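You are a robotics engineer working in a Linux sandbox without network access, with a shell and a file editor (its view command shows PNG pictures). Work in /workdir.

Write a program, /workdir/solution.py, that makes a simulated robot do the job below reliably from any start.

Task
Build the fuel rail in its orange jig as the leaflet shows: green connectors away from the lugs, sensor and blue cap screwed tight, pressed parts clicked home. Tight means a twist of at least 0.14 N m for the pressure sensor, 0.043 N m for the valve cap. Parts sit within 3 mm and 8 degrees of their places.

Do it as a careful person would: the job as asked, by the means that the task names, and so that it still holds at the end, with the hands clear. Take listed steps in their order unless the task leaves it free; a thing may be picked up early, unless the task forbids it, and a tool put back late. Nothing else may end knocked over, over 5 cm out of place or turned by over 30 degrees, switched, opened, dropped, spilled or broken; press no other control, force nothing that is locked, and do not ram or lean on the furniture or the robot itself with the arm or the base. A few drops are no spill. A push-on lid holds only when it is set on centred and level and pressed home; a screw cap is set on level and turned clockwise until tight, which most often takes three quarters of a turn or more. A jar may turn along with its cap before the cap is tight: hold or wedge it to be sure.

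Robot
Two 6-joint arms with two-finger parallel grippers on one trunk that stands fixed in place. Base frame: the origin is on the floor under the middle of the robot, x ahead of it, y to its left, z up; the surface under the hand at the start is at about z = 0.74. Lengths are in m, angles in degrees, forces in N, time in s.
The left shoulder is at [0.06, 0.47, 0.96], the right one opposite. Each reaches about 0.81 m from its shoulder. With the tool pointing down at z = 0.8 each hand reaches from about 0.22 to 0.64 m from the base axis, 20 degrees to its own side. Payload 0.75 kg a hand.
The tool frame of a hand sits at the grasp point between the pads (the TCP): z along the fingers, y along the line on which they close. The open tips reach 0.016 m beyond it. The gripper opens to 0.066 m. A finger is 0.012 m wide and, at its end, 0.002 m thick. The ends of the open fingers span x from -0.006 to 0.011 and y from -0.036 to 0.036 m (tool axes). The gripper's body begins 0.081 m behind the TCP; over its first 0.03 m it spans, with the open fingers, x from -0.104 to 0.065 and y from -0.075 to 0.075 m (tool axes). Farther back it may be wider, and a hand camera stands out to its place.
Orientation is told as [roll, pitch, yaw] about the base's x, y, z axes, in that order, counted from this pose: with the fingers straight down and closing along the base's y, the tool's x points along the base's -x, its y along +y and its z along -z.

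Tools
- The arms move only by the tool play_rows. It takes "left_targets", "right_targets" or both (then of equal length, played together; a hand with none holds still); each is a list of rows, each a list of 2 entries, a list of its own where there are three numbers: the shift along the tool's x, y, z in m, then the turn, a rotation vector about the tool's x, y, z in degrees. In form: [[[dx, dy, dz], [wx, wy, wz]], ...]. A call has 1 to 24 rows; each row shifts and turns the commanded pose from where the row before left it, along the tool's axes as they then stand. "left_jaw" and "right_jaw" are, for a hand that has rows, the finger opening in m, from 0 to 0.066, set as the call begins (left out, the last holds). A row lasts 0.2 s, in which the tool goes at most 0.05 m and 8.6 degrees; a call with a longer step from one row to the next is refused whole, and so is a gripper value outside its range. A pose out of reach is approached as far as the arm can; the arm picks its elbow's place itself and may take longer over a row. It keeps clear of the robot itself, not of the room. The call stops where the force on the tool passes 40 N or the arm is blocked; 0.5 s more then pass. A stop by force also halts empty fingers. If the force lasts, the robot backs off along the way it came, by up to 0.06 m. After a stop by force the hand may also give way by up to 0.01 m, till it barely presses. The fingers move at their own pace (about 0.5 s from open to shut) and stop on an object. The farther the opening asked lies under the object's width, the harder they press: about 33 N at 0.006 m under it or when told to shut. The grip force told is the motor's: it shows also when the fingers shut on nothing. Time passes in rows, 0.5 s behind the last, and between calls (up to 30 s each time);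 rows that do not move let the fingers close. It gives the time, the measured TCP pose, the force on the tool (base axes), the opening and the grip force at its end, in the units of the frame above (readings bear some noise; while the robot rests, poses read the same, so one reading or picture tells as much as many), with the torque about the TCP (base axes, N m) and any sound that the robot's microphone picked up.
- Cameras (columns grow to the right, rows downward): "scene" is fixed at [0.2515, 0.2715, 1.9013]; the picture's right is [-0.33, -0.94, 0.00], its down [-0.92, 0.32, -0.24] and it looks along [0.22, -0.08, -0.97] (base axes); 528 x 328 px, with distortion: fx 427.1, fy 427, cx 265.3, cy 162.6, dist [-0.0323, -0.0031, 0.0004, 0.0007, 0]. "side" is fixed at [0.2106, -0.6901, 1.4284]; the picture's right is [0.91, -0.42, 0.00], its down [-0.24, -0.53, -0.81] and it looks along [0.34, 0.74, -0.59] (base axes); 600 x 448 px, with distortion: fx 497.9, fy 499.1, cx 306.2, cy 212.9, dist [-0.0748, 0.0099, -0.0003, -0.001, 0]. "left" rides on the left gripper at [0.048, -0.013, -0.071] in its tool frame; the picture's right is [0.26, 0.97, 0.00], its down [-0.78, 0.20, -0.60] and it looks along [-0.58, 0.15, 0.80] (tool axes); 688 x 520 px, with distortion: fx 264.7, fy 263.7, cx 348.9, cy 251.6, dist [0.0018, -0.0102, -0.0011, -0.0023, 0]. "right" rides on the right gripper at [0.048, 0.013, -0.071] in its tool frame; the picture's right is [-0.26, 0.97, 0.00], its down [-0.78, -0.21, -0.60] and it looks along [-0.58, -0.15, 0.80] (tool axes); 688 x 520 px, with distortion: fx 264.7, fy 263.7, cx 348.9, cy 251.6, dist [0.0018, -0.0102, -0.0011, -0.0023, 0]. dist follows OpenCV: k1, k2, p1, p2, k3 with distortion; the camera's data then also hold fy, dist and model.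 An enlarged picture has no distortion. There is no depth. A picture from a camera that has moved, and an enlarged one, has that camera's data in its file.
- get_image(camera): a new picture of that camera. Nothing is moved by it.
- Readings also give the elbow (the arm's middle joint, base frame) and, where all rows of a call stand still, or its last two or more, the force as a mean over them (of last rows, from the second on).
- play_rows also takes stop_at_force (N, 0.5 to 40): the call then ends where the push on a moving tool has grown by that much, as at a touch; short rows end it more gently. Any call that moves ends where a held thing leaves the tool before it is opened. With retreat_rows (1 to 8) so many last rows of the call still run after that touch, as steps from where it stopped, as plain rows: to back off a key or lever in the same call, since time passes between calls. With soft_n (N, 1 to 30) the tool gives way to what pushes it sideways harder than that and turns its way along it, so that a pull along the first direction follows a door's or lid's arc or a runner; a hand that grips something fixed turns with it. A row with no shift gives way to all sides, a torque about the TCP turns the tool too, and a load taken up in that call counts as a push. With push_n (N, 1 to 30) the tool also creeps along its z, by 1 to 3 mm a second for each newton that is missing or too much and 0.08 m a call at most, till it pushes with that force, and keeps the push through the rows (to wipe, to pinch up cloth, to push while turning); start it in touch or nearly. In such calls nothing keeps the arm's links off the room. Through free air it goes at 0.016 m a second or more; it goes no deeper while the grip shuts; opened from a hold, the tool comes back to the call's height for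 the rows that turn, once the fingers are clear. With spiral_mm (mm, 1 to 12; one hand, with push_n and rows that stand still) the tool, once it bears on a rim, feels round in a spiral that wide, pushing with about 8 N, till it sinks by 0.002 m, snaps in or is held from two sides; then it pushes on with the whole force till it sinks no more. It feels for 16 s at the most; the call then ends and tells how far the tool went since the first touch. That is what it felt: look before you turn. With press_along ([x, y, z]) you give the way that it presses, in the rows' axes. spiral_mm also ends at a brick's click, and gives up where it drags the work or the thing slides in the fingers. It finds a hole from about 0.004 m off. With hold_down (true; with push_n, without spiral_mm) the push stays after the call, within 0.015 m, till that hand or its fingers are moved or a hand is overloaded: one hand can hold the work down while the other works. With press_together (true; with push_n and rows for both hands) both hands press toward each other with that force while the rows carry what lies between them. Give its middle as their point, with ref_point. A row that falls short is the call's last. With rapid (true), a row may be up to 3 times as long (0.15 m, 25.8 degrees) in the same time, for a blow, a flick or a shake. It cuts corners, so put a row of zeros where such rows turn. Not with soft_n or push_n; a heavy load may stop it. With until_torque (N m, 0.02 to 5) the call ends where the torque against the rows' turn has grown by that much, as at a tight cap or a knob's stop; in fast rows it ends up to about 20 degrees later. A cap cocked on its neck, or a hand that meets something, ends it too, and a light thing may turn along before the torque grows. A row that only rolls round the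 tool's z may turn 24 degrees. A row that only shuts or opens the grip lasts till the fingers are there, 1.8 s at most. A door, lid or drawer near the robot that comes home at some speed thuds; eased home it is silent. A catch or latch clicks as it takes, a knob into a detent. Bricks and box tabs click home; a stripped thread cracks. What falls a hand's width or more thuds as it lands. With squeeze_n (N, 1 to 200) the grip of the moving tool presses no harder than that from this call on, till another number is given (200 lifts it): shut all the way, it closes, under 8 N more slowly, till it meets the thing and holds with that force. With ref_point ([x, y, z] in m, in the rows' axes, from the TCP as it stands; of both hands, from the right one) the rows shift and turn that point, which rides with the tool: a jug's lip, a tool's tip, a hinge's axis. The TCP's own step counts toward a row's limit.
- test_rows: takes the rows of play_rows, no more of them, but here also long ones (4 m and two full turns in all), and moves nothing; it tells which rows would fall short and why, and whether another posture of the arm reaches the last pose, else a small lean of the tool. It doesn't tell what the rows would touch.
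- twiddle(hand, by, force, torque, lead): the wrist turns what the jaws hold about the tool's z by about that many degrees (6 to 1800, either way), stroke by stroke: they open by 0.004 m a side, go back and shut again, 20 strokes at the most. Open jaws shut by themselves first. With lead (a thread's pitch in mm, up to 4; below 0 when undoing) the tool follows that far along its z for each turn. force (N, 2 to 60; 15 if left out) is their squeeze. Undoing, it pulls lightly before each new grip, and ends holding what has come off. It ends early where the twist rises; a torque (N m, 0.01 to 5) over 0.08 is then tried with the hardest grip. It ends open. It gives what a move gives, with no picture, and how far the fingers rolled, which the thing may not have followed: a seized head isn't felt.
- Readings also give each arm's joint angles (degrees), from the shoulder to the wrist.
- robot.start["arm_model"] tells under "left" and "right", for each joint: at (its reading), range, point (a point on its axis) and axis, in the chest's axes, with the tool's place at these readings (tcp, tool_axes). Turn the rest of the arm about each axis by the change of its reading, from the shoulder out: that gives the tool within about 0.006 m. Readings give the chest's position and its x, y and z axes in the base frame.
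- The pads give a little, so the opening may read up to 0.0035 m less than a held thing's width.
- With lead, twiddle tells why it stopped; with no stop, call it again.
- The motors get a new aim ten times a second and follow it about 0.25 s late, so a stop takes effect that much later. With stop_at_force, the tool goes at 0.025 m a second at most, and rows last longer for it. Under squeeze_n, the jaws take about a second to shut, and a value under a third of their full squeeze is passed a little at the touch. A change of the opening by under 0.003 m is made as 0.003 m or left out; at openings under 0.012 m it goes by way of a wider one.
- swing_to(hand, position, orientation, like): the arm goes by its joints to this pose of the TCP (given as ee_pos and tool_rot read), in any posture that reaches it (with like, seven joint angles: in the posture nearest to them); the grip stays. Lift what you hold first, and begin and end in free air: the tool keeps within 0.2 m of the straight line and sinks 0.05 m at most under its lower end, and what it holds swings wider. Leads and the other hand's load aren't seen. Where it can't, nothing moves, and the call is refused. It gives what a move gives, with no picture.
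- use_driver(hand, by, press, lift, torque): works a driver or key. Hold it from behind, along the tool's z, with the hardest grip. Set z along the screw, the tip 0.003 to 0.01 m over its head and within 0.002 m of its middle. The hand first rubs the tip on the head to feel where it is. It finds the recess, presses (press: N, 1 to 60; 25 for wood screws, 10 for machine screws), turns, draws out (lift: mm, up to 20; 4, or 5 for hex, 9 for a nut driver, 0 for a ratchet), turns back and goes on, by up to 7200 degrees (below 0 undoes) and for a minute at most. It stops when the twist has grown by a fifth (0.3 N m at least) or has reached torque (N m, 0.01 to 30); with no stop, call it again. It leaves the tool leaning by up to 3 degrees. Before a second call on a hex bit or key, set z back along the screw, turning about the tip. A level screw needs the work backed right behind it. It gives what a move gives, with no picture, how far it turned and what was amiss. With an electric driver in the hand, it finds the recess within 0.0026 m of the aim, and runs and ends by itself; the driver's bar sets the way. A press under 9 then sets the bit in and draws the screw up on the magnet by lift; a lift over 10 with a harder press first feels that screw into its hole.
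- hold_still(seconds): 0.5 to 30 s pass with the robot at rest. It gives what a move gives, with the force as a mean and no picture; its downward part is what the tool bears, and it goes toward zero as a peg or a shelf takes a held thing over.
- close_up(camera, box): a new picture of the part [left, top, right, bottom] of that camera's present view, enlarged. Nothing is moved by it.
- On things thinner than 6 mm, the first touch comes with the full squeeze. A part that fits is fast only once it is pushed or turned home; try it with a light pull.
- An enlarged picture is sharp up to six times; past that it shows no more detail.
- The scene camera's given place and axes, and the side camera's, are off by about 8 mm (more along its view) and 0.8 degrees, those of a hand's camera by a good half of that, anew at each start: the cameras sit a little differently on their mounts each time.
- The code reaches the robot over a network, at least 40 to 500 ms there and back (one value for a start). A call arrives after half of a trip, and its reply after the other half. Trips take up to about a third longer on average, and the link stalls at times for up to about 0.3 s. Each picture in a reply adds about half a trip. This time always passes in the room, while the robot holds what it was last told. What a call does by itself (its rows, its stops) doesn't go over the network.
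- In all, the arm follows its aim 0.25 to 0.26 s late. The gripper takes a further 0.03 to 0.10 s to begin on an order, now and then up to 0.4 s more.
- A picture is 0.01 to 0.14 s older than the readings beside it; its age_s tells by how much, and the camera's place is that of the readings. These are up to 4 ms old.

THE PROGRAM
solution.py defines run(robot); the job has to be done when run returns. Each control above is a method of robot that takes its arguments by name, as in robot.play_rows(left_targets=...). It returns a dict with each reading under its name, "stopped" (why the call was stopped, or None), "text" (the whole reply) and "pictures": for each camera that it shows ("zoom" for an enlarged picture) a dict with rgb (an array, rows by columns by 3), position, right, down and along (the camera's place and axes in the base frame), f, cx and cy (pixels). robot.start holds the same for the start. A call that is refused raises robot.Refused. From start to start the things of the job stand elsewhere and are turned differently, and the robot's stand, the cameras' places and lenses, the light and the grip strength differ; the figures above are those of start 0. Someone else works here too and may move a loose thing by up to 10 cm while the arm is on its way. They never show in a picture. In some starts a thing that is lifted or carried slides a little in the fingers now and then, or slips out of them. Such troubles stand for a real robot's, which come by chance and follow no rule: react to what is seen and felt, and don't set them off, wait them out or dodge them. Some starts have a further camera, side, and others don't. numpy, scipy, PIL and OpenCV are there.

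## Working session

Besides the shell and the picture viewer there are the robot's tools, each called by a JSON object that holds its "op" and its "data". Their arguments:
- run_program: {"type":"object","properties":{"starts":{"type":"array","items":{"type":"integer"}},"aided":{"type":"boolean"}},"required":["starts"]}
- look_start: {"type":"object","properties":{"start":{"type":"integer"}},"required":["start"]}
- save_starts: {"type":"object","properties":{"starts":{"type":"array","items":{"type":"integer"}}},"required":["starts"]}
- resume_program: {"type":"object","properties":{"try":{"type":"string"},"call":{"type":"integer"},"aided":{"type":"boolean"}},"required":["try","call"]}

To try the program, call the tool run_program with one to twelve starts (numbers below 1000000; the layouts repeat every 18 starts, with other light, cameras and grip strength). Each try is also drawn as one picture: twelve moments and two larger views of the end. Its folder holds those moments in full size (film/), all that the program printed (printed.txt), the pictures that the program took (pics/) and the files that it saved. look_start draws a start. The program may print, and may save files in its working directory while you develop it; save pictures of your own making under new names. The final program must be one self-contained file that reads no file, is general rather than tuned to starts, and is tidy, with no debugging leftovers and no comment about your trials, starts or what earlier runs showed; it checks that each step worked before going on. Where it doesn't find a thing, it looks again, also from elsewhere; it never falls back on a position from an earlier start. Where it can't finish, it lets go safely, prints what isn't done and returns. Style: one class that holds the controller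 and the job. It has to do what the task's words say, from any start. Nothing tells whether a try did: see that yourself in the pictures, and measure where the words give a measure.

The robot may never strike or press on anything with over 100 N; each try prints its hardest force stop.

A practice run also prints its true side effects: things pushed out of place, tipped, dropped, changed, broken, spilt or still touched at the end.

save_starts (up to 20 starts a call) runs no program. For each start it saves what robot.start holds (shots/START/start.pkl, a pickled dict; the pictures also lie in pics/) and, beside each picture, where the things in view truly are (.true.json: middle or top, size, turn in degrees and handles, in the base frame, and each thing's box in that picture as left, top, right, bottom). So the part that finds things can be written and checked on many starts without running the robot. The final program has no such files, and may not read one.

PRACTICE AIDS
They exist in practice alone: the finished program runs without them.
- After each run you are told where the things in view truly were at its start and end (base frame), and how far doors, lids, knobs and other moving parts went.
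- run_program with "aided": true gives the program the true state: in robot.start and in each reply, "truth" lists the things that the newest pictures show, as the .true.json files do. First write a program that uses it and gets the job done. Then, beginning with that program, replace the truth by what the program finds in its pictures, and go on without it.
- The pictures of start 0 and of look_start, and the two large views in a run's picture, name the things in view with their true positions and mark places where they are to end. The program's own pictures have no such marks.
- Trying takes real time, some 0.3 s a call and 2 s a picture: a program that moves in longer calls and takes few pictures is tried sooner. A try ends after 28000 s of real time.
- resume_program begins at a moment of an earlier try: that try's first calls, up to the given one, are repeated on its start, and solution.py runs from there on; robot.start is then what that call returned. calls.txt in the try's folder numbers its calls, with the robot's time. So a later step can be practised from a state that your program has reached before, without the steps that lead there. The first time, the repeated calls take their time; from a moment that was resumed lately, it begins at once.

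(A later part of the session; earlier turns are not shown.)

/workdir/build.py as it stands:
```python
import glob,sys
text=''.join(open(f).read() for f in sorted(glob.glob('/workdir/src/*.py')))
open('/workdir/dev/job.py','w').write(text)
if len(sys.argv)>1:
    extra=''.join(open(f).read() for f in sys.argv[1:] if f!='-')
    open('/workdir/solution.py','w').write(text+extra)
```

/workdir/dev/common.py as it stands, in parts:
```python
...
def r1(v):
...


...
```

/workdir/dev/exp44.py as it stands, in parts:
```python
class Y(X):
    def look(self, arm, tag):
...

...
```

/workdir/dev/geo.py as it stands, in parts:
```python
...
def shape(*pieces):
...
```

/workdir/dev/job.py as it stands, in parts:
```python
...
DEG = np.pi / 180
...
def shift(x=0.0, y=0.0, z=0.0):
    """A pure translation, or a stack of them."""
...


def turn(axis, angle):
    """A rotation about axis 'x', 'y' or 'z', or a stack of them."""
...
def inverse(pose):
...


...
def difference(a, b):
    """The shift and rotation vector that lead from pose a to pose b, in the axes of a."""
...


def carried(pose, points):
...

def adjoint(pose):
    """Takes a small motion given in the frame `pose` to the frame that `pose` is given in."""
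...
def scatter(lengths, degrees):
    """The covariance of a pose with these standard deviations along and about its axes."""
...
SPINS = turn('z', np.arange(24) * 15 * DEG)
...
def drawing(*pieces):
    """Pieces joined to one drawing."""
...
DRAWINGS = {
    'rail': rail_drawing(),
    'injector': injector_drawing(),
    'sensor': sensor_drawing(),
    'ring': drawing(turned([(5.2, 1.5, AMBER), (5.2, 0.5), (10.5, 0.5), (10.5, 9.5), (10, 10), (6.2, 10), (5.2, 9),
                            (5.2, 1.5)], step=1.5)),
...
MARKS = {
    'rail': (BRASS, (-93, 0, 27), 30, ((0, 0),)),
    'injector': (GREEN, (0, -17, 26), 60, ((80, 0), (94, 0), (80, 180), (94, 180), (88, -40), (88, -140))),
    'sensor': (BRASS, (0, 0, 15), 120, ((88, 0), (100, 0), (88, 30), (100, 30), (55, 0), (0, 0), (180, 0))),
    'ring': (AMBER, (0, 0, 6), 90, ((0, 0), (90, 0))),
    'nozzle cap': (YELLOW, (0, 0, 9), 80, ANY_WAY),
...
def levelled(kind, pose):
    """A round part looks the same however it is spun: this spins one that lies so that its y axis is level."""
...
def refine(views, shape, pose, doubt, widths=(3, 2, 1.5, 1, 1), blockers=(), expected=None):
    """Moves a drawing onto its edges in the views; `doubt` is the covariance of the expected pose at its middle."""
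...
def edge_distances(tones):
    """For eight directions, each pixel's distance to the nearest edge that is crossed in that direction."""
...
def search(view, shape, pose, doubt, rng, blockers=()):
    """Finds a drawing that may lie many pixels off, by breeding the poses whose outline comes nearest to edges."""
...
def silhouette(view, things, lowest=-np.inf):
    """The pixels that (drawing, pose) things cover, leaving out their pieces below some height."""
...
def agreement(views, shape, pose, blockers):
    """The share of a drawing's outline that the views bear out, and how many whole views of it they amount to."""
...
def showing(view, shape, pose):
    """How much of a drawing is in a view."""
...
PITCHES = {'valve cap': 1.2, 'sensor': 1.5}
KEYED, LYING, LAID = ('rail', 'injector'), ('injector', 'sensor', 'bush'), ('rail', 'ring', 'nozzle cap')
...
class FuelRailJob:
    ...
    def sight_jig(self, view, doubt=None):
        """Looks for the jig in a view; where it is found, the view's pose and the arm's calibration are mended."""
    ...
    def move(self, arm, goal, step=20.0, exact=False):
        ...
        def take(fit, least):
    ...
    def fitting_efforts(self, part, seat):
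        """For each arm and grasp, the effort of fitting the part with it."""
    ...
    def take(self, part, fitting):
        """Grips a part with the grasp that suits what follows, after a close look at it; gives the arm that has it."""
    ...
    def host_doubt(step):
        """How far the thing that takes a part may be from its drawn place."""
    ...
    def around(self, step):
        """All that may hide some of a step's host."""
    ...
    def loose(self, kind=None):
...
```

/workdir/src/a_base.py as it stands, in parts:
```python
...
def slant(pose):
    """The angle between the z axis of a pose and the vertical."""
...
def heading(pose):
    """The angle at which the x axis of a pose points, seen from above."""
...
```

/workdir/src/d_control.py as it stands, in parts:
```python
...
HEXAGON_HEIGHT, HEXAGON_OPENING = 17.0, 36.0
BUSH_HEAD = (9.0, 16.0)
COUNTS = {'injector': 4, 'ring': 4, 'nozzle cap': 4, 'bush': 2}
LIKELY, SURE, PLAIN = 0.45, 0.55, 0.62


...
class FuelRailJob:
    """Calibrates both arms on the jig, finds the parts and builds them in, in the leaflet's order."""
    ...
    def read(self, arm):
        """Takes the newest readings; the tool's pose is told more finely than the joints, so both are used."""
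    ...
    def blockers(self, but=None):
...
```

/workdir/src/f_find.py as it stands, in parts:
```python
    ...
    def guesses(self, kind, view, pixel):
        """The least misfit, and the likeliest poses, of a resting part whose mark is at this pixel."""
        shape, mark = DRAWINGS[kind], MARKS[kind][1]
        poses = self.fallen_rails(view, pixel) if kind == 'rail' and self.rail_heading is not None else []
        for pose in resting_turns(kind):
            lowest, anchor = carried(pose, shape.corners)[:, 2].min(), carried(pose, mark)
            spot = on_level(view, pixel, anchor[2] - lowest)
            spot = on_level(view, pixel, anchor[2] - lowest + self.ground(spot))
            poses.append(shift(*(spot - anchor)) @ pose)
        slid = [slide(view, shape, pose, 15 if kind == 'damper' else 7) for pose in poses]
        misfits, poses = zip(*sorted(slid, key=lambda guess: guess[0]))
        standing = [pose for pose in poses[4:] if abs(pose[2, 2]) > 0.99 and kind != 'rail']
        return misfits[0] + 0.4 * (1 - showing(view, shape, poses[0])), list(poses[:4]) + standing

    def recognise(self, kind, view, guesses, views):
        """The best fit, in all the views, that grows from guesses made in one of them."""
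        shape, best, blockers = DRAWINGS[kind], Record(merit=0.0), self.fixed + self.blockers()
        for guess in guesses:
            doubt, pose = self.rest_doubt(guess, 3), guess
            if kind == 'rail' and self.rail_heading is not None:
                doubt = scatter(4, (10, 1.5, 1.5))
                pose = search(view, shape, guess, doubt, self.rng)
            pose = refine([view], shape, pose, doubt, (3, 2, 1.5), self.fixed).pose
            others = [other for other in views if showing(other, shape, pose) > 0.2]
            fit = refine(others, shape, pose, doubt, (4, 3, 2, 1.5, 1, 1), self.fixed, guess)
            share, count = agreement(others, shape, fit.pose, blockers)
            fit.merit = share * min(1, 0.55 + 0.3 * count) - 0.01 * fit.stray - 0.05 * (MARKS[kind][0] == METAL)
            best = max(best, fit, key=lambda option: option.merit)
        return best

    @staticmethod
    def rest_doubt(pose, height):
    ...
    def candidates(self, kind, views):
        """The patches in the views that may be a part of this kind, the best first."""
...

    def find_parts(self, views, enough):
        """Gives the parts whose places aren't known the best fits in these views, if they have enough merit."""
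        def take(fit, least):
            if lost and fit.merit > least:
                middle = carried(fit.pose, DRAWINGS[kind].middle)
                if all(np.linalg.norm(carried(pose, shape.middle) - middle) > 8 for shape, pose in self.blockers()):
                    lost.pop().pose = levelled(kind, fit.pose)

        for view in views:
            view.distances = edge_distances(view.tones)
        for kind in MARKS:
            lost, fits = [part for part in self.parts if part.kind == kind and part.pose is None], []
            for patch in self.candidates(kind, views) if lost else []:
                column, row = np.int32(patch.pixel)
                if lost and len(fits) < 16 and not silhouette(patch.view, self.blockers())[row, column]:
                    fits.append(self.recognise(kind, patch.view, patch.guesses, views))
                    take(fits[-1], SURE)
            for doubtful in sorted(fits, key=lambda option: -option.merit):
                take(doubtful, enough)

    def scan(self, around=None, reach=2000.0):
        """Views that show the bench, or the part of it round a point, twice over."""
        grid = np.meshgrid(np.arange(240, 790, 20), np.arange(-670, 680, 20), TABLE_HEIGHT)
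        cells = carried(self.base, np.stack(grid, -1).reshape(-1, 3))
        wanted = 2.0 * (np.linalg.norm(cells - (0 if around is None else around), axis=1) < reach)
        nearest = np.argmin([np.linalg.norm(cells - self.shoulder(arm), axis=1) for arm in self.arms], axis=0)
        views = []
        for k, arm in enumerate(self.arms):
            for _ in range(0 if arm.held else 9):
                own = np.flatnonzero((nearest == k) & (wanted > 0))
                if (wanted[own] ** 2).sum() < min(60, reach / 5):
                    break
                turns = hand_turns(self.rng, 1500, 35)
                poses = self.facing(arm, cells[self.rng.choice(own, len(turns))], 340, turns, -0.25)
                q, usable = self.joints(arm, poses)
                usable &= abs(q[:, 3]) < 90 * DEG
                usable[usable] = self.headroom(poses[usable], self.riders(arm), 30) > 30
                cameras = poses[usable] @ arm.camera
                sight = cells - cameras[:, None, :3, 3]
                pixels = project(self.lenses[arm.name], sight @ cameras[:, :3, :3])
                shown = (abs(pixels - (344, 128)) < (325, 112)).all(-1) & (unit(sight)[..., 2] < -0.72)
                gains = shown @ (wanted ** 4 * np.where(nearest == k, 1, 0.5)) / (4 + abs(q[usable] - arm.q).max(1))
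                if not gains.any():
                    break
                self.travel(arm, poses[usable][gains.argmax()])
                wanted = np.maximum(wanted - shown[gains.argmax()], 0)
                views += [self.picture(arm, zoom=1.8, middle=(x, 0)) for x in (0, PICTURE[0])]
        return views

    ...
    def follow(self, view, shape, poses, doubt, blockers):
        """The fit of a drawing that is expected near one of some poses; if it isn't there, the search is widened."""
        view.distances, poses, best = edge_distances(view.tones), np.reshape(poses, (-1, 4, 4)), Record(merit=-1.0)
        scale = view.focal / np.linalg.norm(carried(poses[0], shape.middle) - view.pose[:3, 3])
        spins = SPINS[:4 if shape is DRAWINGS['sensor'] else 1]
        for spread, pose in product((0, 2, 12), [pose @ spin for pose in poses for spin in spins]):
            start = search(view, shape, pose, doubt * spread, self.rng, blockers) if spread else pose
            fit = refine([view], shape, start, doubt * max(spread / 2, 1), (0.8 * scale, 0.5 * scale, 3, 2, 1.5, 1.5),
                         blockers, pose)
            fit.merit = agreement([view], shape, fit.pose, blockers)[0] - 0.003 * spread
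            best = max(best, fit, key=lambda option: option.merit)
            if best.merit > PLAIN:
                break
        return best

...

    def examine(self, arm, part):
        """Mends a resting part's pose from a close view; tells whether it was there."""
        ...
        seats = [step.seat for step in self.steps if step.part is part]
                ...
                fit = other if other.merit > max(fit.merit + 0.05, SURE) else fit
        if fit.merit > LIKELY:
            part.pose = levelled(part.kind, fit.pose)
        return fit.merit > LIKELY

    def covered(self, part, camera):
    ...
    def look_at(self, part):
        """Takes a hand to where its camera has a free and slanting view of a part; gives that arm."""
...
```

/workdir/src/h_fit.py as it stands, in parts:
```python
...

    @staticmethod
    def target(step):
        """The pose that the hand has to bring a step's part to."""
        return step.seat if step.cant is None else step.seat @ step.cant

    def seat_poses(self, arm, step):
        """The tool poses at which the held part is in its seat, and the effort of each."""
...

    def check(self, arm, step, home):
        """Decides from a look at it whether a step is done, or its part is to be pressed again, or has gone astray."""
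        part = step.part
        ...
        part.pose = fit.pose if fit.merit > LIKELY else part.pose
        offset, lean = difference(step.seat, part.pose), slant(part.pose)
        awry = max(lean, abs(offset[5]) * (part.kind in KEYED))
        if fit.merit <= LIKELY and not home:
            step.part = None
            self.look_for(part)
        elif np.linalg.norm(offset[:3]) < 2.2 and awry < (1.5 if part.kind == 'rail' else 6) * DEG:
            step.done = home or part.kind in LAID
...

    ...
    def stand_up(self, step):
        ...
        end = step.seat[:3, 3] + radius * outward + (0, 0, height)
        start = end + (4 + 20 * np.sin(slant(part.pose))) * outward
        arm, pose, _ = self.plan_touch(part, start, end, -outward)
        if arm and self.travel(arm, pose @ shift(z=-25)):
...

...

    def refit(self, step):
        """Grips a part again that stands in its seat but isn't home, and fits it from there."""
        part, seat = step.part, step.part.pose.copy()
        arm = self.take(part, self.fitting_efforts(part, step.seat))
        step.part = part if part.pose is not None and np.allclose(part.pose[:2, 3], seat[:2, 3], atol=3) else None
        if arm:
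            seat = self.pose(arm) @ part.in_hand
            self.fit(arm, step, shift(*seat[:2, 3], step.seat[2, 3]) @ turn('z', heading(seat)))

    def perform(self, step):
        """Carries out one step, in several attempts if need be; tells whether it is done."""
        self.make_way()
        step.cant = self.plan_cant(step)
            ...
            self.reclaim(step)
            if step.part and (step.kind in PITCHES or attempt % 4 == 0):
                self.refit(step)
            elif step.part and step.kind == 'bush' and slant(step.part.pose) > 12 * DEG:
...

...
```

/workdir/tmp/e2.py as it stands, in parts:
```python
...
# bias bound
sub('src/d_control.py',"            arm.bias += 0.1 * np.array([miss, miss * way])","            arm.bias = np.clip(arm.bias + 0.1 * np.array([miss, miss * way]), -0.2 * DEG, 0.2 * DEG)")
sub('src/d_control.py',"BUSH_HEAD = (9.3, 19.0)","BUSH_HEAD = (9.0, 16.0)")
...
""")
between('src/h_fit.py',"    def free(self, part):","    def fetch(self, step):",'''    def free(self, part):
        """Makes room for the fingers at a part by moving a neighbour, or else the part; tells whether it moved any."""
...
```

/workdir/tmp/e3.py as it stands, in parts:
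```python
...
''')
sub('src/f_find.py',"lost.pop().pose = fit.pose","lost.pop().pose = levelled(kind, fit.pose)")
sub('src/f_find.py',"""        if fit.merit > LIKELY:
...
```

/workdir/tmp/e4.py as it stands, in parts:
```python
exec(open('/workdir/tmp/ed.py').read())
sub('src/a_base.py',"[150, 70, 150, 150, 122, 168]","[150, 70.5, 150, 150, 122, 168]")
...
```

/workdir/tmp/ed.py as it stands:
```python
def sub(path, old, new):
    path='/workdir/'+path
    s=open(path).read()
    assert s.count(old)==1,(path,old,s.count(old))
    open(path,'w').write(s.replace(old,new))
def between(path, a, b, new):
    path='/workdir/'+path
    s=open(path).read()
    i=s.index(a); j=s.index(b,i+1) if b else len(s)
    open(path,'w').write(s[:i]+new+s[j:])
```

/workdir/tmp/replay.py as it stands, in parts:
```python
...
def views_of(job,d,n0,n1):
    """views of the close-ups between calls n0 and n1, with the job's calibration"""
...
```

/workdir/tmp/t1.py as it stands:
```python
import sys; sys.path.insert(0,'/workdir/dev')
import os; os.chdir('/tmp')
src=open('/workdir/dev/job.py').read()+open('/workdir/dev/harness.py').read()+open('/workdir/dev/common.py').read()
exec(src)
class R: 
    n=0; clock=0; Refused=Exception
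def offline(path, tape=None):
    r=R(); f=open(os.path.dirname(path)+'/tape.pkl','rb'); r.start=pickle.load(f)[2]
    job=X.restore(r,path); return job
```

View /workdir/tmp/o.png

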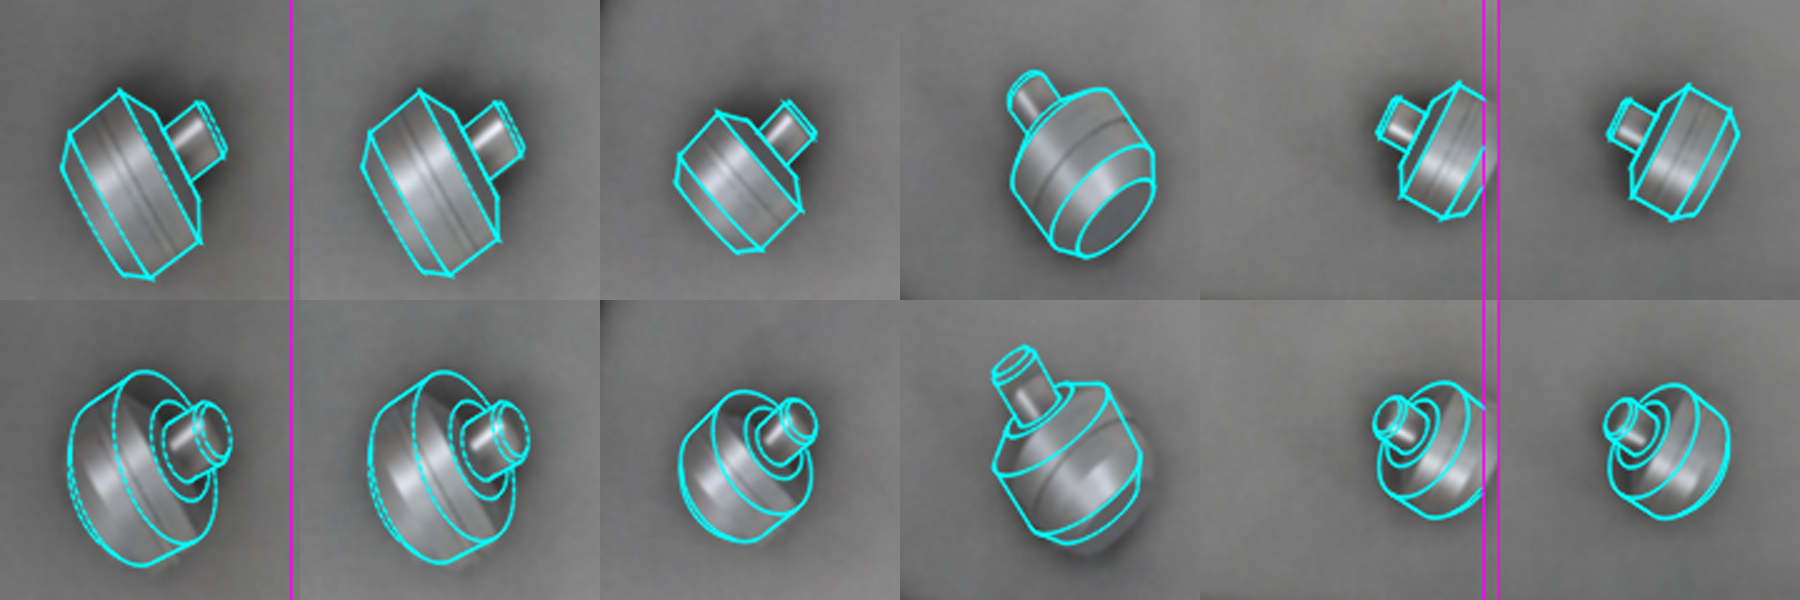

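```bash
cd /workdir && cat > tmp/e1.py <<'EOF'
exec(open('/workdir/tmp/ed.py').read())
sub('src/f_find.py','''        standing = [pose for pose in poses[4:] if abs(pose[2, 2]) > 0.99 and kind != 'rail']
        return misfits[0] + 0.4 * (1 - showing(view, shape, poses[0])), list(poses[:4]) + standing
''','''        attitudes = np.unique([pose[2, :3].round(2) for pose in poses], axis=0, return_index=True)[1]
        likeliest = sorted({0, 1, 2, 3, *(() if kind == 'rail' else attitudes)})
        return misfits[0] + 0.4 * (1 - showing(view, shape, poses[0])), [poses[k] for k in likeliest if k < len(poses)]
''')
between('src/f_find.py','''    def find_parts(''','''    def scan(''','''    def find_parts(self, views, enough):
        """Gives lost parts the best fits in these views that have enough merit; doubtful ones get a close look."""
        def new(fit):
            middle = carried(fit.pose, DRAWINGS[kind].middle)
            return all(np.linalg.norm(carried(pose, shape.middle) - middle) > 8 for shape, pose in self.blockers())

        for view in views:
            view.distances = edge_distances(view.tones)
        for kind in MARKS:
            lost, fits = [part for part in self.parts if part.kind == kind and part.pose is None], []
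            for patch in self.candidates(kind, views) if lost else []:
                column, row = np.int32(patch.pixel)
                if lost and len(fits) < 16 and not silhouette(patch.view, self.blockers())[row, column]:
                    fits.append(self.recognise(kind, patch.view, patch.guesses, views))
                    if fits[-1].merit > SURE and new(fits[-1]):
                        lost.pop().pose = levelled(kind, fits[-1].pose)
            for fit in sorted(fits, key=lambda option: -option.merit)[:COUNTS.get(kind, 1) + 2]:
                if lost and fit.merit > FAINT and new(fit):
                    lost[-1].pose = levelled(kind, fit.pose)
                    if fit.merit > enough or self.examine(self.look_at(lost[-1]), lost[-1], SURE):
                        lost.pop()
                    else:
                        lost[-1].pose = None

''')
between('src/f_find.py','''        spins = SPINS[:4 if shape''','''        return best

    def framing''','''        spins = next((SPIN_TRIALS[kind] for kind in SPIN_TRIALS if shape is DRAWINGS[kind]), (0,))
        to_middle = adjoint(shift(*-shape.middle))
        doubt = doubt + to_middle @ scatter(0, (0, 0, 4 * any(spins))) @ to_middle.T
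        for spread, pose, spin in product((0, 2, 12), poses, spins):
            if best.merit > (CLEAR if spin else PLAIN):
                break
            pose = pose @ turn('z', spin * DEG)
            start = search(view, shape, pose, doubt * spread, self.rng, blockers) if spread else pose
            fit = refine([view], shape, start, doubt * max(spread / 2, 1), (0.8 * scale, 0.5 * scale, 3, 2, 1.5, 1.5),
                         blockers, pose)
            fit.merit = agreement([view], shape, fit.pose, blockers)[0] - 0.003 * spread - 0.0007 * abs(spin)
            best = max(best, fit, key=lambda option: option.merit)
''')
sub('src/f_find.py','def examine(self, arm, part):','def examine(self, arm, part, enough=LIKELY):')
sub('src/f_find.py','''        if fit.merit > LIKELY:
            part.pose = levelled(part.kind, fit.pose)
        return fit.merit > LIKELY
''','''        if fit.merit > enough:
            part.pose = levelled(part.kind, fit.pose)
        return fit.merit > enough
''')
sub('src/d_control.py','LIKELY, SURE, PLAIN = 0.45, 0.55, 0.62\n','''FAINT, LIKELY, SURE, PLAIN, CLEAR = 0.33, 0.45, 0.55, 0.62, 0.73
SPIN_TRIALS = {'sensor': (0, 15, -15, 30), 'injector': (0, 12, -12, 24, -24, 36, -36, 48, -48)}
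''')
EOF
python3 tmp/e1.py; python3 build.py; cat > tmp/a7.py <<'EOF'
exec(open('/workdir/tmp/replay.py').read())
import glob,re
rng=np.random.default_rng(1)
for d in sorted(glob.glob('/workdir/runs/058_*'))[int(sys.argv[1])::2]:
    log=open(d+'/log.txt').read()
    for n in [int(x) for x in re.findall(r'#(\d+) \S+ \S+ checkpoint injector DONE',log)][:2]:
        job=offline(d+'/state%04d.pkl'%n); v=views_of(job,d,n-1,n)[-1]
        step=[s for s in job.steps if s.done][-1]; part=step.part
        base=FuelRailJob.follow(job,v,*step.host,job.host_doubt(step),job.around(step)); error=base.pose@inverse(step.host[1])
        to_middle=adjoint(shift(z=5-part.drawing.middle[2])); doubt=to_middle@scatter((0.6,0.6,1.5),1.0)@to_middle.T
        out=[]; t=time.process_time()
        for spin in (0,*rng.uniform(-50,50,4)):
            fit=FuelRailJob.follow(job,v,part.drawing,error@step.seat@turn('z',spin*DEG),doubt,job.fixed+job.blockers(part))
            out.append('%+.0f:%+.1f(%.2f)'%(spin,difference(error@step.seat,fit.pose)[5]/DEG,fit.merit))
        print(d[-7:],n,*out,'%.1fs'%((time.process_time()-t)/5),flush=True)
EOF
(python3 tmp/a7.py 0 > tmp/s1.txt 2>&1 & python3 tmp/a7.py 1 > tmp/s2.txt 2>&1; wait); cat tmp/s1.txt tmp/s2.txt
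```

```text
start72 535 +0:+0.1(0.76) +1:+0.1(0.76) +45:+0.0(0.73) -36:+0.1(0.73) +45:+0.0(0.73) 0.3s
start72 587 +0:+0.4(0.77) -19:+0.6(0.75) -8:+0.5(0.76) +33:+0.4(0.74) -9:+0.5(0.76) 0.2s
start74 652 +0:-0.1(0.77) +5:+0.0(0.77) -47:-0.1(0.74) +25:-0.0(0.76) +4:-0.0(0.77) 0.2s
start74 690 +0:-2.3(0.79) -17:-2.4(0.78) +29:-0.9(0.73) -20:-2.5(0.78) -5:-2.4(0.79) 0.2s
start76 554 +0:+0.3(0.80) -37:+0.3(0.78) -10:+0.4(0.79) -30:+0.1(0.79) -24:+0.3(0.79) 0.2s
start76 592 +0:+0.4(0.79) +25:+0.4(0.78) -22:+0.4(0.78) -1:+0.4(0.79) +48:+0.4(0.76) 0.2s
start78 521 +0:-0.3(0.79) +46:-0.3(0.76) +22:-0.3(0.78) +4:-0.2(0.79) -22:-0.2(0.77) 0.2s
start78 557 +0:+0.1(0.73) -34:+0.1(0.70) +47:+0.1(0.69) +2:+0.1(0.73) -38:+0.0(0.70) 0.4s
start81 759 +0:-0.4(0.81) +12:-0.4(0.80) +28:-0.4(0.79) +11:-0.4(0.80) +42:+0.1(0.78) 0.2s
start81 811 +0:+0.4(0.78) -46:+0.4(0.75) +3:+0.4(0.78) -4:+0.3(0.78) -44:+0.4(0.75) 0.2s
start73 536 +0:-0.3(0.73) +1:-0.3(0.72) +45:-0.4(0.70) -36:-0.3(0.70) +45:-0.4(0.70) 0.4s
start73 575 +0:+0.5(0.77) -19:-0.1(0.75) -8:+0.6(0.76) +33:+0.5(0.75) -9:+0.6(0.76) 0.2s
start75 568 +0:-0.5(0.77) +5:-0.4(0.78) -47:-0.5(0.74) +25:-0.5(0.76) +4:-0.4(0.78) 0.2s
start75 609 +0:+0.3(0.79) -17:+0.4(0.77) +29:+0.4(0.77) -20:+0.4(0.77) -5:+0.5(0.78) 0.2s
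start77 577 +0:+0.3(0.75) -37:+0.3(0.72) -10:+0.3(0.74) -30:+0.1(0.73) -24:+0.3(0.73) 0.2s
start77 637 +0:+0.2(0.76) +25:+0.2(0.74) -22:+0.2(0.74) -1:+0.2(0.76) +48:+0.2(0.73) 0.2s
start79 548 +0:+0.1(0.79) +46:+0.1(0.75) +22:+0.1(0.77) +4:+0.1(0.79) -22:+0.1(0.77) 0.2s
start79 583 +0:-0.8(0.79) -34:-0.7(0.76) +47:-0.9(0.76) +2:-0.8(0.79) -38:-0.9(0.76) 0.3s
start88 530 +0:-0.0(0.81) +12:-0.0(0.80) +28:+0.1(0.79) +11:-0.1(0.80) +42:+0.1(0.78) 0.2s
start88 562 +0:+0.1(0.75) -46:+0.2(0.72) +3:+0.2(0.75) -4:+0.1(0.75) -44:+0.3(0.72) 0.2s
start99 653 +0:-0.4(0.80) +14:-0.4(0.79) +35:-0.5(0.78) +9:-0.5(0.80) -24:-0.4(0.78) 0.2s
start99 720 +0:-0.7(0.81) +34:-0.7(0.79) +1:-0.7(0.81) +1:-0.7(0.81) +25:-0.7(0.80) 0.2s
```

```bash
cd /workdir && cat > tmp/e1.py <<'EOF'
exec(open('/workdir/tmp/ed.py').read())
between('src/h_fit.py','''    def refit(self, step):''','''    def perform(''','''    def refit(self, step):
        """Grips a part again that stands in its seat but isn't home, and fits it from there; a keyed one is drawn out."""
        part, seat = step.part, step.part.pose.copy()
        arm = self.take(part, self.fitting_efforts(part, step.seat))
        step.part = part if part.pose is not None and np.allclose(part.pose[:2, 3], seat[:2, 3], atol=3) else None
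        if arm and part.kind in KEYED:
            self.move(arm, shift(z=step.depth + 9) @ self.pose(arm), 5)
        elif arm:
            seat = self.pose(arm) @ part.in_hand
            self.fit(arm, step, shift(*seat[:2, 3], step.seat[2, 3]) @ turn('z', heading(seat)))

''')
sub('src/h_fit.py','''            if step.part and (step.kind in PITCHES or attempt % 4 == 0):
''','''            if step.part and (step.kind in PITCHES or attempt % 4 == 0 or self.twist(step) > 4 * DEG):
''')
sub('src/h_fit.py','''    def check(self, arm, step, home):''','''    @staticmethod
    def twist(step):
        """How far a keyed part is turned in its seat."""
        return abs(difference(step.seat, step.part.pose)[5]) * (step.kind in KEYED)

    def check(self, arm, step, home):''')
sub('src/h_fit.py','''        offset, lean = difference(step.seat, part.pose), slant(part.pose)
        awry = max(lean, abs(offset[5]) * (part.kind in KEYED))
''','''        offset, lean = (part.pose - step.seat)[:3, 3], slant(part.pose)
''')
sub('src/h_fit.py','''np.linalg.norm(offset[:3]) < 2.2 and awry < (1.5 if part.kind == 'rail' else 6) * DEG:''','''np.linalg.norm(offset) < 2.2 and max(lean, self.twist(step)) < (1.5 if part.kind == 'rail' else 7) * DEG:''')
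EOF
python3 tmp/e1.py; python3 build.py; cat tmp/bench.py; grep -n "def difference" -A8 src/a_base.py
```

```text
__name__='x'
exec(open('/workdir/tmp/replay.py').read())
import glob,re
def survey_state(S,k=-1):
    d=glob.glob('/workdir/runs/03[678]_start%d'%S)[0]
    L=open(d+'/log.txt').read().split('\n')
    first=[int(l.split()[0][1:]) for l in L if 'STEP' in l]
    n=[int(l.split()[0][1:]) for l in L if 'checkpoint survey' in l]
    n0=[int(l.split()[0][1:]) for l in L if 'survey None' in l]
    n=[k for k in n if not first or k<=first[0]]
    return d,n0[:len(n)],n
def load(S,k=0):
    d,n0,n=survey_state(S)
    job=offline(d+'/state%04d.pkl'%n[k]); ref=offline(d+'/state%04d.pkl'%n[-1])
    views=views_of(job,d,n0[k],n[k])
    for p in job.parts: p.pose=None
    for a in job.arms: a.sightings=a.sightings[:8]
    for v in views: job.sight_jig(v)
    return job,ref,views
if sys.argv[1:] and sys.argv[1].isdigit():
  for S in map(int,sys.argv[1:]):
    job,ref,views=load(S)
    t=time.process_time(); merits={}
    rec=job.recognise
    def recognise(kind,*a):
        f=rec(kind,*a); merits.setdefault(kind,[]).append(round(float(f.merit),2)); return f
    job.recognise=recognise
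    job.find_parts(views,LIKELY)
    odd=[(p.kind,r1(p.pose[:3,3])) for p in job.parts if p.pose is not None and not any(q.kind==p.kind and q.pose is not None and np.linalg.norm((p.pose-q.pose)[:3,3])<4 for q in ref.parts)]
    print(S,'%.0fs'%(time.process_time()-t),'missing',[p.kind for p in job.parts if p.pose is None],'odd',odd,{k:v for k,v in merits.items() if min(v)<0.6},flush=True)
60:def difference(a, b):
61-    """The shift and rotation vector that lead from pose a to pose b, in the axes of a."""
62-    step = inverse(a) @ b
63-    return np.r_[step[:3, 3], Rotation.from_matrix(step[:3, :3]).as_rotvec()]
64-
65-
66-def carried(pose, points):
67-    return np.asarray(points) @ pose[:3, :3].T + pose[:3, 3]
68-
```

```bash
cd /workdir && sed -i 's/    job.recognise=recognise/    job.recognise=recognise; job.look_at=lambda part: print("  LOOK",part.kind,r1(part.pose[:3,3])); job.examine=lambda *a: False/' tmp/bench.py && cat > tmp/a8.py <<'EOF'
exec(open('/workdir/tmp/replay.py').read())
d='/workdir/runs/058_start90'
for n0,n1,e in ((183,189,SURE),(189,198,SURE),(198,245,LIKELY)):
    job=offline(d+'/state0347.pkl')
    job.look_at=lambda part: print("  LOOK",part.kind,r1(part.pose[:3,3]),round(slant(part.pose)/DEG)); job.examine=lambda *a: False
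    views=views_of(job,d,n0,n1)
    for v in views: job.sight_jig(v)
    t=time.process_time(); job.find_parts(views,e); p=job.loose('damper')[0].pose
    print(n0,None if p is None else (r1(p[:3,3]),round(slant(p)/DEG)),'%.0fs'%(time.process_time()-t)); del views
EOF
((python3 tmp/a8.py; python3 tmp/bench.py 1 10) > tmp/s1.txt 2>&1 & python3 tmp/bench.py 2 9 12 > tmp/s2.txt 2>&1; wait); cut -c1-330 tmp/s1.txt tmp/s2.txt
```

```text
  LOOK damper [-145.4  111.8   29.6] 126
  LOOK damper [-44.9 229.7  31. ] 136
  LOOK damper [-26.2 272.1  28.9] 131
183 None 9s
  LOOK damper [-115.    99.    29.2] 129
  LOOK damper [-115.3   99.1   29.5] 130
  LOOK damper [-142.2  118.8   15.6] 87
189 None 13s
198 (array([-144.3,  116.7,   15.7]), 89) 26s
1 53s missing [] odd [] {'injector': [0.57, 0.66, 0.64, 0.63]}
10 75s missing [] odd [('bush', array([-24. ,  91. ,   8.8]))] {'injector': [0.58, 0.52, 0.52, 0.58, 0.57, 0.49], 'bush': [0.78, 0.2, 0.15, 0.17, 0.13, 0.15, 0.73]}
2 69s missing [] odd [] {'injector': [0.57, 0.61, 0.61, 0.56]}
9 50s missing [] odd [] {'injector': [0.71, 0.73, 0.57, 0.64]}
12 73s missing [] odd [] {'injector': [0.66, 0.58, 0.47, 0.62, 0.61]}
```

```bash
cd /workdir && awk '/#472 .*STEP/{f=1} /STEP injector/{f=0} f' runs/058_start81/log.txt | grep -v "follow\|views\|look_at" | cut -c1-190 | head -60; echo; awk '/#490 .*STEP/{f=1} /STEP injector/{f=0} f' runs/058_start99/log.txt | grep -v "follow\|views\|look_at" | cut -c1-190 | head -30
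```

```text
#472 t=1114 cpu=111 STEP bush [93. 26.]
#472 t=1114 cpu=112   cant [-0.4  0.   0.9] 26.0
#481 t=1133 cpu=113 take bush [287.1 208.1   9.4] tilt 90
#491 t=1151 cpu=114 take bush [286.8 208.    9.4] tilt 90
#501 t=1167 cpu=115 SHOVE bush [286.8 207.8   9.7] room inf
#510 t=1195 cpu=121 LOST bush
#510 t=1195 cpu=121 survey [317.88 202.6    0.  ] 73.76017805117361
#516 t=1201 cpu=123 surveyed; missing [] rss 453 117
#516 t=1201 cpu=123 shoved True (array([307.3, 206.5,   9.6]), 'room inf')
#524 t=1213 cpu=123 take bush [307.8 206.3   9.3] tilt 92
#531 t=1228 cpu=124   close_on right w 17.8 end 0 lean -40 open 16.3 [-0.5  0.8] q [ 13.  63.  59.  63.  31. -84.]
#538 t=1249 cpu=130 put down True [  65.9 -234.7    9.2]
#538 t=1249 cpu=130 take bush [  65.9 -234.7    9.2] tilt 90
#543 t=1260 cpu=131   close_on right w 9.8 end 1 lean -90 open 8.5 [-0.8 -0.1] q [ 67.  55.  59.  -0.  68. -52.]
#544 t=1262 cpu=131 meeting cost 8.5 fitting 6.8
#553 t=1286 cpu=132   close_on left w 17.8 end 0 lean 10 open 16.6 [-0.2 -0.4] q [ 42.  29.  87.  40.  48. 104.]
#555 t=1290 cpu=132 handed [True, False] [16.6, 18.5]
#566 t=1311 cpu=132   push left at [-0.3  0.1  4.2] 3:2.2 3:2.1 5:2.1 no click [-0.2 -0.2  2.2] open 16.6 q [43. 59. 46.  5. 53. 70.]
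#578 t=1329 cpu=133   push left at [-0.2  0.4  5.9] 3:0.7 3:0.2 5:0.1 no click [-0.4 -0.9  0.2] open 16.6 q [43. 59. 46.  4. 53. 70.]
#582 t=1336 cpu=134   inspect 0.67 [3.5 0.5 4.2] lean 28.6 spin 166.4
#582 t=1336 cpu=134 STAND UP [-27.3  -1.   50.1] [3.5 0.5 4.2]
#589 t=1351 cpu=135   inspect 0.07 [3.4 0.7 5.1] lean 28.5 spin 166.4
#591 t=1355 cpu=137   inspect 0.15 [4.3 2.3 6.1] lean 31.8 spin -132.7
#593 t=1360 cpu=139   inspect 0.16 [3.4 3.1 6. ] lean 30.5 spin -115.0
#593 t=1360 cpu=139 LOST bush
#593 t=1360 cpu=139 survey [91.22 26.33  0.  ] 73.76017805117361
#599 t=1368 cpu=140 surveyed; missing [] rss 453 117
#608 t=1386 cpu=141 SHOVE bush [227.8 212.3   8.5] room inf
#617 t=1412 cpu=144 LOST bush
#617 t=1412 cpu=144 survey [219.32 197.11   0.  ] 73.76017805117361
#623 t=1418 cpu=146 surveyed; missing [] rss 453 117
#623 t=1418 cpu=146 shoved True (array([217.7, 197. ,   7.1]), 'room inf')
#631 t=1430 cpu=147 SHOVE bush [217.5 197.    8.1] room inf
#639 t=1455 cpu=153 LOST bush
#639 t=1455 cpu=153 survey [208.66 181.37   0.  ] 73.76017805117361
#645 t=1461 cpu=155 surveyed; missing [] rss 453 117
#645 t=1461 cpu=155 shoved True (array([197.6, 174.3,  10. ]), 'room 11.0')
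#645 t=1461 cpu=155 take bush [197.6 174.3  10. ] tilt 90
#652 t=1477 cpu=155   close_on right w 17.8 end 0 lean 70 open 15.9 [1.1 1.1] q [ 28.  69.  39.   3.  38. 115.]
#659 t=1499 cpu=162 put down True [  65.5 -204.     9.2]
#659 t=1499 cpu=163 take bush [  65.5 -204.     9.2] tilt 90
#665 t=1513 cpu=163   close_on right w 9.8 end 1 lean -90 open 8.1 [1.1 0. ] q [ 65.  57.  55.  -0.  70. -75.]
#666 t=1515 cpu=164 meeting cost 8.2 fitting 6.7
#674 t=1536 cpu=164   close_on left w 17.8 end 0 lean 10 open 16.3 [ 0.9 -0.6] q [ 38.  25. 105.  44.  44.  85.]
#676 t=1541 cpu=164 handed [True, False] [16.3, 18.1]
#690 t=1567 cpu=165   push left at [ 0.7 -0.7  5.3] 3:0.1 3:0.0 5:-0.1 no click [-0.4 -0.2  0.7] open 16.3 q [42. 60. 44.  9. 55. 67.]
#696 t=1582 cpu=165   inspect 0.84 [0.3 0.1 1.1] lean 0.1 spin -62.6
#696 t=1582 cpu=165 PRESS bush [-0.  -0.1 57. ] [0.3 0.1 1.1]
   #708 play_rows: heard: snap
#709 t=1612 cpu=166   push left at [ 0.2 -0.2  1. ] 3:0.8 5:0.9 7:0.8 9:0.8 12:0.6 15:-0.3 CLICK [ 0.4 -0.8  0.2] open 65.9 q [ 46.  53.  59.  10.  41. -29.]
#712 t=1617 cpu=166   inspect 0.85 [-0.3 -0.  -0. ] lean 0.2 spin -62.5
#712 t=1617 cpu=166 checkpoint bush DONE

#490 t=1096 cpu=129 STEP bush [93. 26.]
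#490 t=1096 cpu=130   cant [-0.4  0.   0.9] 26.0
#499 t=1115 cpu=131 SHOVE bush [286.6 208.9   9.4] room inf
#507 t=1139 cpu=137 LOST bush
#507 t=1139 cpu=137 survey [318.51 202.83   0.  ] 73.76017805117361
#513 t=1144 cpu=139 surveyed; missing [] rss 512 117
#513 t=1144 cpu=139 shoved True (array([312.8, 211.2,  10.2]), 'room 3.8')
#513 t=1144 cpu=139 take bush [312.8 211.2  10.2] tilt 90
#520 t=1158 cpu=139   close_on right w 17.8 end 0 lean -45 open 16.5 [ 1.5 -0.4] q [ 15.  65.  50.  44.  33. -64.]
#527 t=1181 cpu=146 put down True [  55.2 -234.3    9.2]
#527 t=1181 cpu=147 take bush [  55.2 -234.3    9.2] tilt 90
#535 t=1198 cpu=147   close_on right w 9.8 end 1 lean 90 open 18.9 FAILED q [ 67.  53.  57.   0.  73. 105.]
#535 t=1198 cpu=148 take bush [  56.2 -235.3    8.8] tilt 90
#541 t=1212 cpu=149   close_on right w 9.8 end 1 lean -80 open 8.4 [-0.   1.1] q [ 64.  54.  63.  11.  62. -88.]
#542 t=1214 cpu=149 meeting cost 8.0 fitting 6.6
#550 t=1235 cpu=149   close_on left w 17.8 end 0 lean 10 open 16.5 [0.2 0.1] q [43. 35. 88. 38. 41. 88.]
#552 t=1240 cpu=149 handed [True, False] [16.5, 18.3]
#560 t=1255 cpu=150   push left at [ 0.1 -0.1  0.7] 3:0.5 5:0.5 no click [0.  0.  0.7] open 16.5 q [42. 58. 49. 10. 51. 66.]
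#566 t=1270 cpu=151   inspect 0.69 [ 3.1 -0.3  5.2] lean 26.0 spin -172.2
#566 t=1270 cpu=151 STAND UP [-25.   -0.8  51.2] [ 3.1 -0.3  5.2]
#575 t=1297 cpu=152   inspect 0.73 [-2.5 -0.   4.9] lean 23.2 spin 1.3
#575 t=1297 cpu=152 STAND UP [ 19.9 -10.4  52.4] [-2.5 -0.   4.9]
#584 t=1322 cpu=152   inspect 0.83 [ 0.3 -0.1  1.4] lean 0.1 spin 6.6
#584 t=1322 cpu=152 REFIT bush
#584 t=1322 cpu=152 take bush [93.3 25.9 30.2] tilt 0
#584 t=1322 cpu=152 PRESS bush [-0.1 -0.  57. ] [ 0.3 -0.1  1.4]
   #599 play_rows: heard: snap
#600 t=1354 cpu=153   push left at [-0.1 -0.2  0.6] 3:0.3 5:0.2 7:0.1 9:-0.0 12:-0.1 15:-0.3 18:-0.3 21:-1.0 CLICK [ 0.3  0.1 -0.3] open 66.0 q [ 47.  51.  64.  10.  32. -27.]
#603 t=1359 cpu=153   inspect 0.84 [-0.5 -0.1  0.1] lean 0.2 spin 6.7
#603 t=1359 cpu=153 checkpoint bush DONE
```

```bash
cd /workdir && grep -A12 "STAND UP" runs/058_*/log.txt | grep "STAND UP\|inspect" | cut -c6-150; grep "cant" runs/058_*/log.txt | cut -c6-100; python3 tmp/tp.py runs/058_start81 582 589 | cut -c1-200;  python3 tmp/tp.py runs/058_start99 566 583 | cut -c1-200; ls runs/058_start81/f058* runs/058_start99/f05[678]*
```

```text
058_start72/log.txt:#472 t=981 cpu=112 STAND UP [-19.3   0.2  53.6] [ 2.6 -0.9  4.6]
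058_start72/log.txt-#481 t=1005 cpu=112   inspect 0.82 [-0.1 -0.2  1.2] lean 0.1 spin 0.0
058_start72/log.txt-#497 t=1028 cpu=113   inspect 0.85 [-0.7  0.   0.4] lean 0.1 spin 0.0
058_start77/log.txt:#500 t=1171 cpu=153 STAND UP [-19.6   1.   53.5] [ 2.4 -0.7  4.8]
058_start77/log.txt-#511 t=1207 cpu=154   inspect 0.84 [0.4 0.1 1. ] lean 0.0 spin -0.1
058_start77/log.txt-#528 t=1241 cpu=155   inspect 0.84 [-0.2 -0.  -0.2] lean 0.2 spin -0.5
058_start81/log.txt:#582 t=1336 cpu=134 STAND UP [-27.3  -1.   50.1] [3.5 0.5 4.2]
058_start81/log.txt-#589 t=1351 cpu=135   inspect 0.07 [3.4 0.7 5.1] lean 28.5 spin 166.4
058_start81/log.txt-#591 t=1355 cpu=137   inspect 0.15 [4.3 2.3 6.1] lean 31.8 spin -132.7
058_start99/log.txt:#566 t=1270 cpu=151 STAND UP [-25.   -0.8  51.2] [ 3.1 -0.3  5.2]
058_start99/log.txt-#575 t=1297 cpu=152   inspect 0.73 [-2.5 -0.   4.9] lean 23.2 spin 1.3
058_start99/log.txt:#575 t=1297 cpu=152 STAND UP [ 19.9 -10.4  52.4] [-2.5 -0.   4.9]
058_start99/log.txt-#584 t=1322 cpu=152   inspect 0.83 [ 0.3 -0.1  1.4] lean 0.1 spin 6.6
058_start99/log.txt-#603 t=1359 cpu=153   inspect 0.84 [-0.5 -0.1  0.1] lean 0.2 spin 6.7
058_start72/log.txt:#437 t=909 cpu=109   cant [-0.3  0.   0.9] 20.0
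058_start77/log.txt:#438 t=1014 cpu=120   cant [-0.3  0.   0.9] 20.0
058_start81/log.txt:#472 t=1114 cpu=112   cant [-0.4  0.   0.9] 26.0
058_start99/log.txt:#490 t=1096 cpu=130   cant [-0.4  0.   0.9] 26.0
583 play_rows left rows 9 max mm 48 deg 5.6 t 1339.7 pos [0.5135, 0.0073, 0.8362] rot [-20.2, -20.8, -8.4] w 0.0659 ff 0.1 F [-7.1, 5.5, -2.2]  
584 swing_to left rows 0 max mm 0 deg 0.0 t 1340.7 pos [0.5128, 0.0076, 0.836] rot [-20.0, -20.6, -8.5] w 0.0659 ff 0.1 F [-4.8, 4.3, -1.4]  
585 play_rows left rows 10 max mm 15 deg 1.2 t 1343.6 pos [0.5187, -0.002, 0.8143] rot [-20.1, -20.5, -8.2] w 0.0659 ff 0.1 F [7.0, -6.3, -0.3]  
586 play_rows left rows 9 max mm 13 deg 1.2 t 1346.2 pos [0.5209, -0.016, 0.8174] rot [-20.4, -20.8, -8.1] w 0.0659 ff 0.0 F [-17.1, 17.7, 0.3]  
587 play_rows left rows 6 max mm 25 deg 1.4 t 1348.3 pos [0.512, 0.0122, 0.8429] rot [-20.1, -20.6, -8.4] w 0.0659 ff 0.1 F [12.1, -11.9, -2.0]  
588 play_rows left rows 6 max mm 38 deg 3.8 t 1350.6 pos [0.5328, 0.0502, 0.87] rot [-23.5, -26.0, -11.7] w 0.0659 ff 0.0 F [-6.8, 4.6, -3.0]  
567 play_rows right rows 23 max mm 47 deg 6.7 t 1277.1 pos [0.2658, -0.5977, 1.003] rot [-0.5, 1.3, 1.9] w 0.0183 ff 0.1 F [5.4, -3.6, 4.9]  
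568 play_rows left rows 15 max mm 47 deg 2.4 t 1280.9 pos [0.5653, 0.2375, 0.9443] rot [-6.7, -21.9, -12.6] w 0.066 ff 0.0 F [-16.4, 7.8, -1.3]  
569 play_rows left rows 14 max mm 48 deg 2.4 t 1284.5 pos [0.5075, 0.0066, 0.8366] rot [-18.0, -24.9, -14.1] w 0.066 ff 0.1 F [-5.8, 5.3, -1.8]  
570 swing_to left rows 0 max mm 0 deg 0.0 t 1285.4 pos [0.5072, 0.0074, 0.8362] rot [-17.8, -24.7, -14.2] w 0.066 ff 0.1 F [-5.7, 5.7, -2.2]  
571 play_rows left rows 10 max mm 14 deg 1.1 t 1288.2 pos [0.514, -0.0037, 0.8147] rot [-18.0, -24.7, -14.0] w 0.066 ff 0.1 F [6.6, -7.1, -0.8]  
572 play_rows left rows 8 max mm 12 deg 1.1 t 1290.6 pos [0.5147, -0.0153, 0.8141] rot [-18.1, -24.7, -13.8] w 0.066 ff 0.0 F [-2.8, 2.5, -1.3]  
573 play_rows left rows 7 max mm 20 deg 1.1 t 1292.9 pos [0.5049, 0.0106, 0.8414] rot [-18.0, -24.7, -14.0] w 0.066 ff 0.0 F [9.1, -9.9, -1.9]  
574 play_rows left rows 15 max mm 29 deg 8.0 t 1297.0 pos [0.4938, 0.0094, 0.8703] rot [31.7, -21.4, -105.7] w 0.066 ff 0.0 F [0.8, -1.8, -3.0]  
576 play_rows left rows 14 max mm 49 deg 5.3 t 1301.8 pos [0.4988, 0.4437, 0.9859] rot [15.5, -12.2, -51.9] w 0.066 ff 0.1 F [15.0, -0.9, 0.8]  
577 play_rows left rows 13 max mm 40 deg 5.4 t 1305.2 pos [0.2133, 0.606, 1.0104] rot [2.9, 0.8, -0.4] w 0.066 ff 0.2 F [4.4, 3.4, 1.3]  
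578 play_rows right rows 15 max mm 33 deg 8.2 t 1309.1 pos [0.5423, -0.3335, 0.9551] rot [-16.3, -10.1, 113.7] w 0.0654 ff 0.0 F [-15.2, -3.7, -1.5]  
579 play_rows right rows 15 max mm 37 deg 7.7 t 1313.0 pos [0.5055, -0.0026, 0.8262] rot [-31.7, 10.5, -174.9] w 0.0654 ff 0.1 F [0.8, 1.5, -2.1]  
580 swing_to right rows 0 max mm 0 deg 0.0 t 1314.0 pos [0.5053, -0.0027, 0.8262] rot [-31.7, 10.5, -174.8] w 0.0654 ff 0.1 F [-8.1, -5.0, -1.8]  
581 play_rows right rows 9 max mm 17 deg 1.6 t 1316.8 pos [0.5106, 0.0096, 0.8153] rot [-32.1, 10.9, -174.9] w 0.0654 ff 0.1 F [-18.7, -16.4, 1.5]  
582 play_rows right rows 9 max mm 17 deg 1.6 t 1319.3 pos [0.5186, 0.0156, 0.8114] rot [-31.6, 10.7, -175.3] w 0.066 ff 1.2 F [-21.3, -19.8, 1.0]  
583 play_rows right rows 6 max mm 28 deg 1.8 t 1321.6 pos [0.5051, -0.0094, 0.8347] rot [-31.9, 10.7, -174.9] w 0.0654 ff 0.1 F [2.2, 3.4, -1.4]  
runs/058_start81/f0582_64.jpg
runs/058_start81/f0582_65.jpg
runs/058_start81/f0582_66.jpg
runs/058_start81/f0589_67.jpg
runs/058_start81/f0589_68.jpg
runs/058_start81/f0589_69.jpg
runs/058_start99/f0566_55.jpg
runs/058_start99/f0566_56.jpg
runs/058_start99/f0566_57.jpg
runs/058_start99/f0575_58.jpg
runs/058_start99/f0575_59.jpg
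runs/058_start99/f0575_60.jpg
runs/058_start99/f0584_61.jpg
runs/058_start99/f0584_62.jpg
```

```bash
cd /workdir && python3 - <<'EOF'
exec(open('/workdir/tmp/ed.py').read())
sub('src/d_control.py','BUSH_HEAD = (9.0, 16.0)','BUSH_HEAD = (9.0, 14.0)')
sub('src/h_fit.py','''        start = end + (4 + 20 * np.sin(slant(part.pose))) * outward
''','''        start = end + (4 + 20 * np.sin(slant(part.pose))) * outward + (0, 0, 2.5)
''')
EOF
for s in 72 74 75 76 77 78 79 88 99 81; do echo "== $s"; grep -E "FAILED|LOST|REFIT|PRESS|stopped|LOWER|heard: [^s]|missing \['" runs/058_start$s/log.txt | cut -c1-135 | sed 's/t=[0-9]* cpu=[0-9]* //' | head -14; done
```

```text
== 72
#481 PRESS bush [ 0.  -0.1 57. ] [-0.1 -0.2  1.2]
== 74
   #322 play_rows: stopped in row 10 (left hand): the held thing left the tool; the commanded pose is now the measured one
   #328 play_rows: stopped in row 10 (left hand): the held thing left the tool; the commanded pose is now the measured one
   #334 play_rows: stopped in row 12 (left hand): the held thing left the tool; the commanded pose is now the measured one
   #343 play_rows: stopped in row 8 (left hand): the held thing left the tool; the commanded pose is now the measured one
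#348 REFIT valve cap
#400   close_on right w 16.6 end 0 lean 110 open 25.3 FAILED q [ 24.  49.  62.  13.  74. -28.]
   #815 play_rows: stopped in row 6 (left hand): the held thing left the tool; the commanded pose is now the measured one
== 75
#135 LOST bush
#187   close_on right w 14.9 end 0 lean 0 open 24.0 FAILED q [-2. 50. 60.  1. 72. -1.]
#189 LOST inlet cap
   #316 play_rows: stopped in row 5 (right hand): the held thing left the tool; the commanded pose is now the measured one
#319 LOST sensor
== 76
#169 LOST damper
#284   close_on right w 11.1 end 1 lean -100 open 20.1 FAILED q [ 16.  51.  59.  10.  90. -67.]
   #293 play_rows: stopped in row 4 (right hand): the held thing left the tool; the commanded pose is now the measured one
#296 LOST sensor
   #760 play_rows: stopped in row 6 (left hand): the held thing left the tool; the commanded pose is now the measured one
#763 LOST ring
== 77
#511 PRESS bush [-0.  0. 57.] [0.4 0.1 1. ]
== 78
== 79
== 88
== 99
#507 LOST bush
#535   close_on right w 9.8 end 1 lean 90 open 18.9 FAILED q [ 67.  53.  57.   0.  73. 105.]
#584 REFIT bush
#584 PRESS bush [-0.1 -0.  57. ] [ 0.3 -0.1  1.4]
#655 LOST injector
#917   close_on right w 21.0 end 0 lean 20 open 26.4 FAILED q [ 53.  31. 102. -21.  33.  45.]
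#925   close_on right w 21.0 end 0 lean 20 open 26.4 FAILED q [ 43.  32. 100.  21.  35. -57.]
#933   close_on right w 21.0 end 0 lean 20 open 26.4 FAILED q [ 57.  35.  94. -26.  47.  80.]
#942   close_on right w 21.0 end 0 lean 20 open 26.4 FAILED q [ 40.  37.  91.  25.  50. -91.]
   #948 play_rows: stopped in row 6 (right hand): the force on the tool passed its limit at 40 N (the readings are from after the stop)
== 81
#412 LOST bush
#510 LOST bush
#593 LOST bush
#617 LOST bush
#639 LOST bush
#696 PRESS bush [-0.  -0.1 57. ] [0.3 0.1 1.1]
   #1108 play_rows: heard: thud
#1114 LOST nozzle cap
#1120 surveyed; missing ['nozzle cap'] rss 453 117
```

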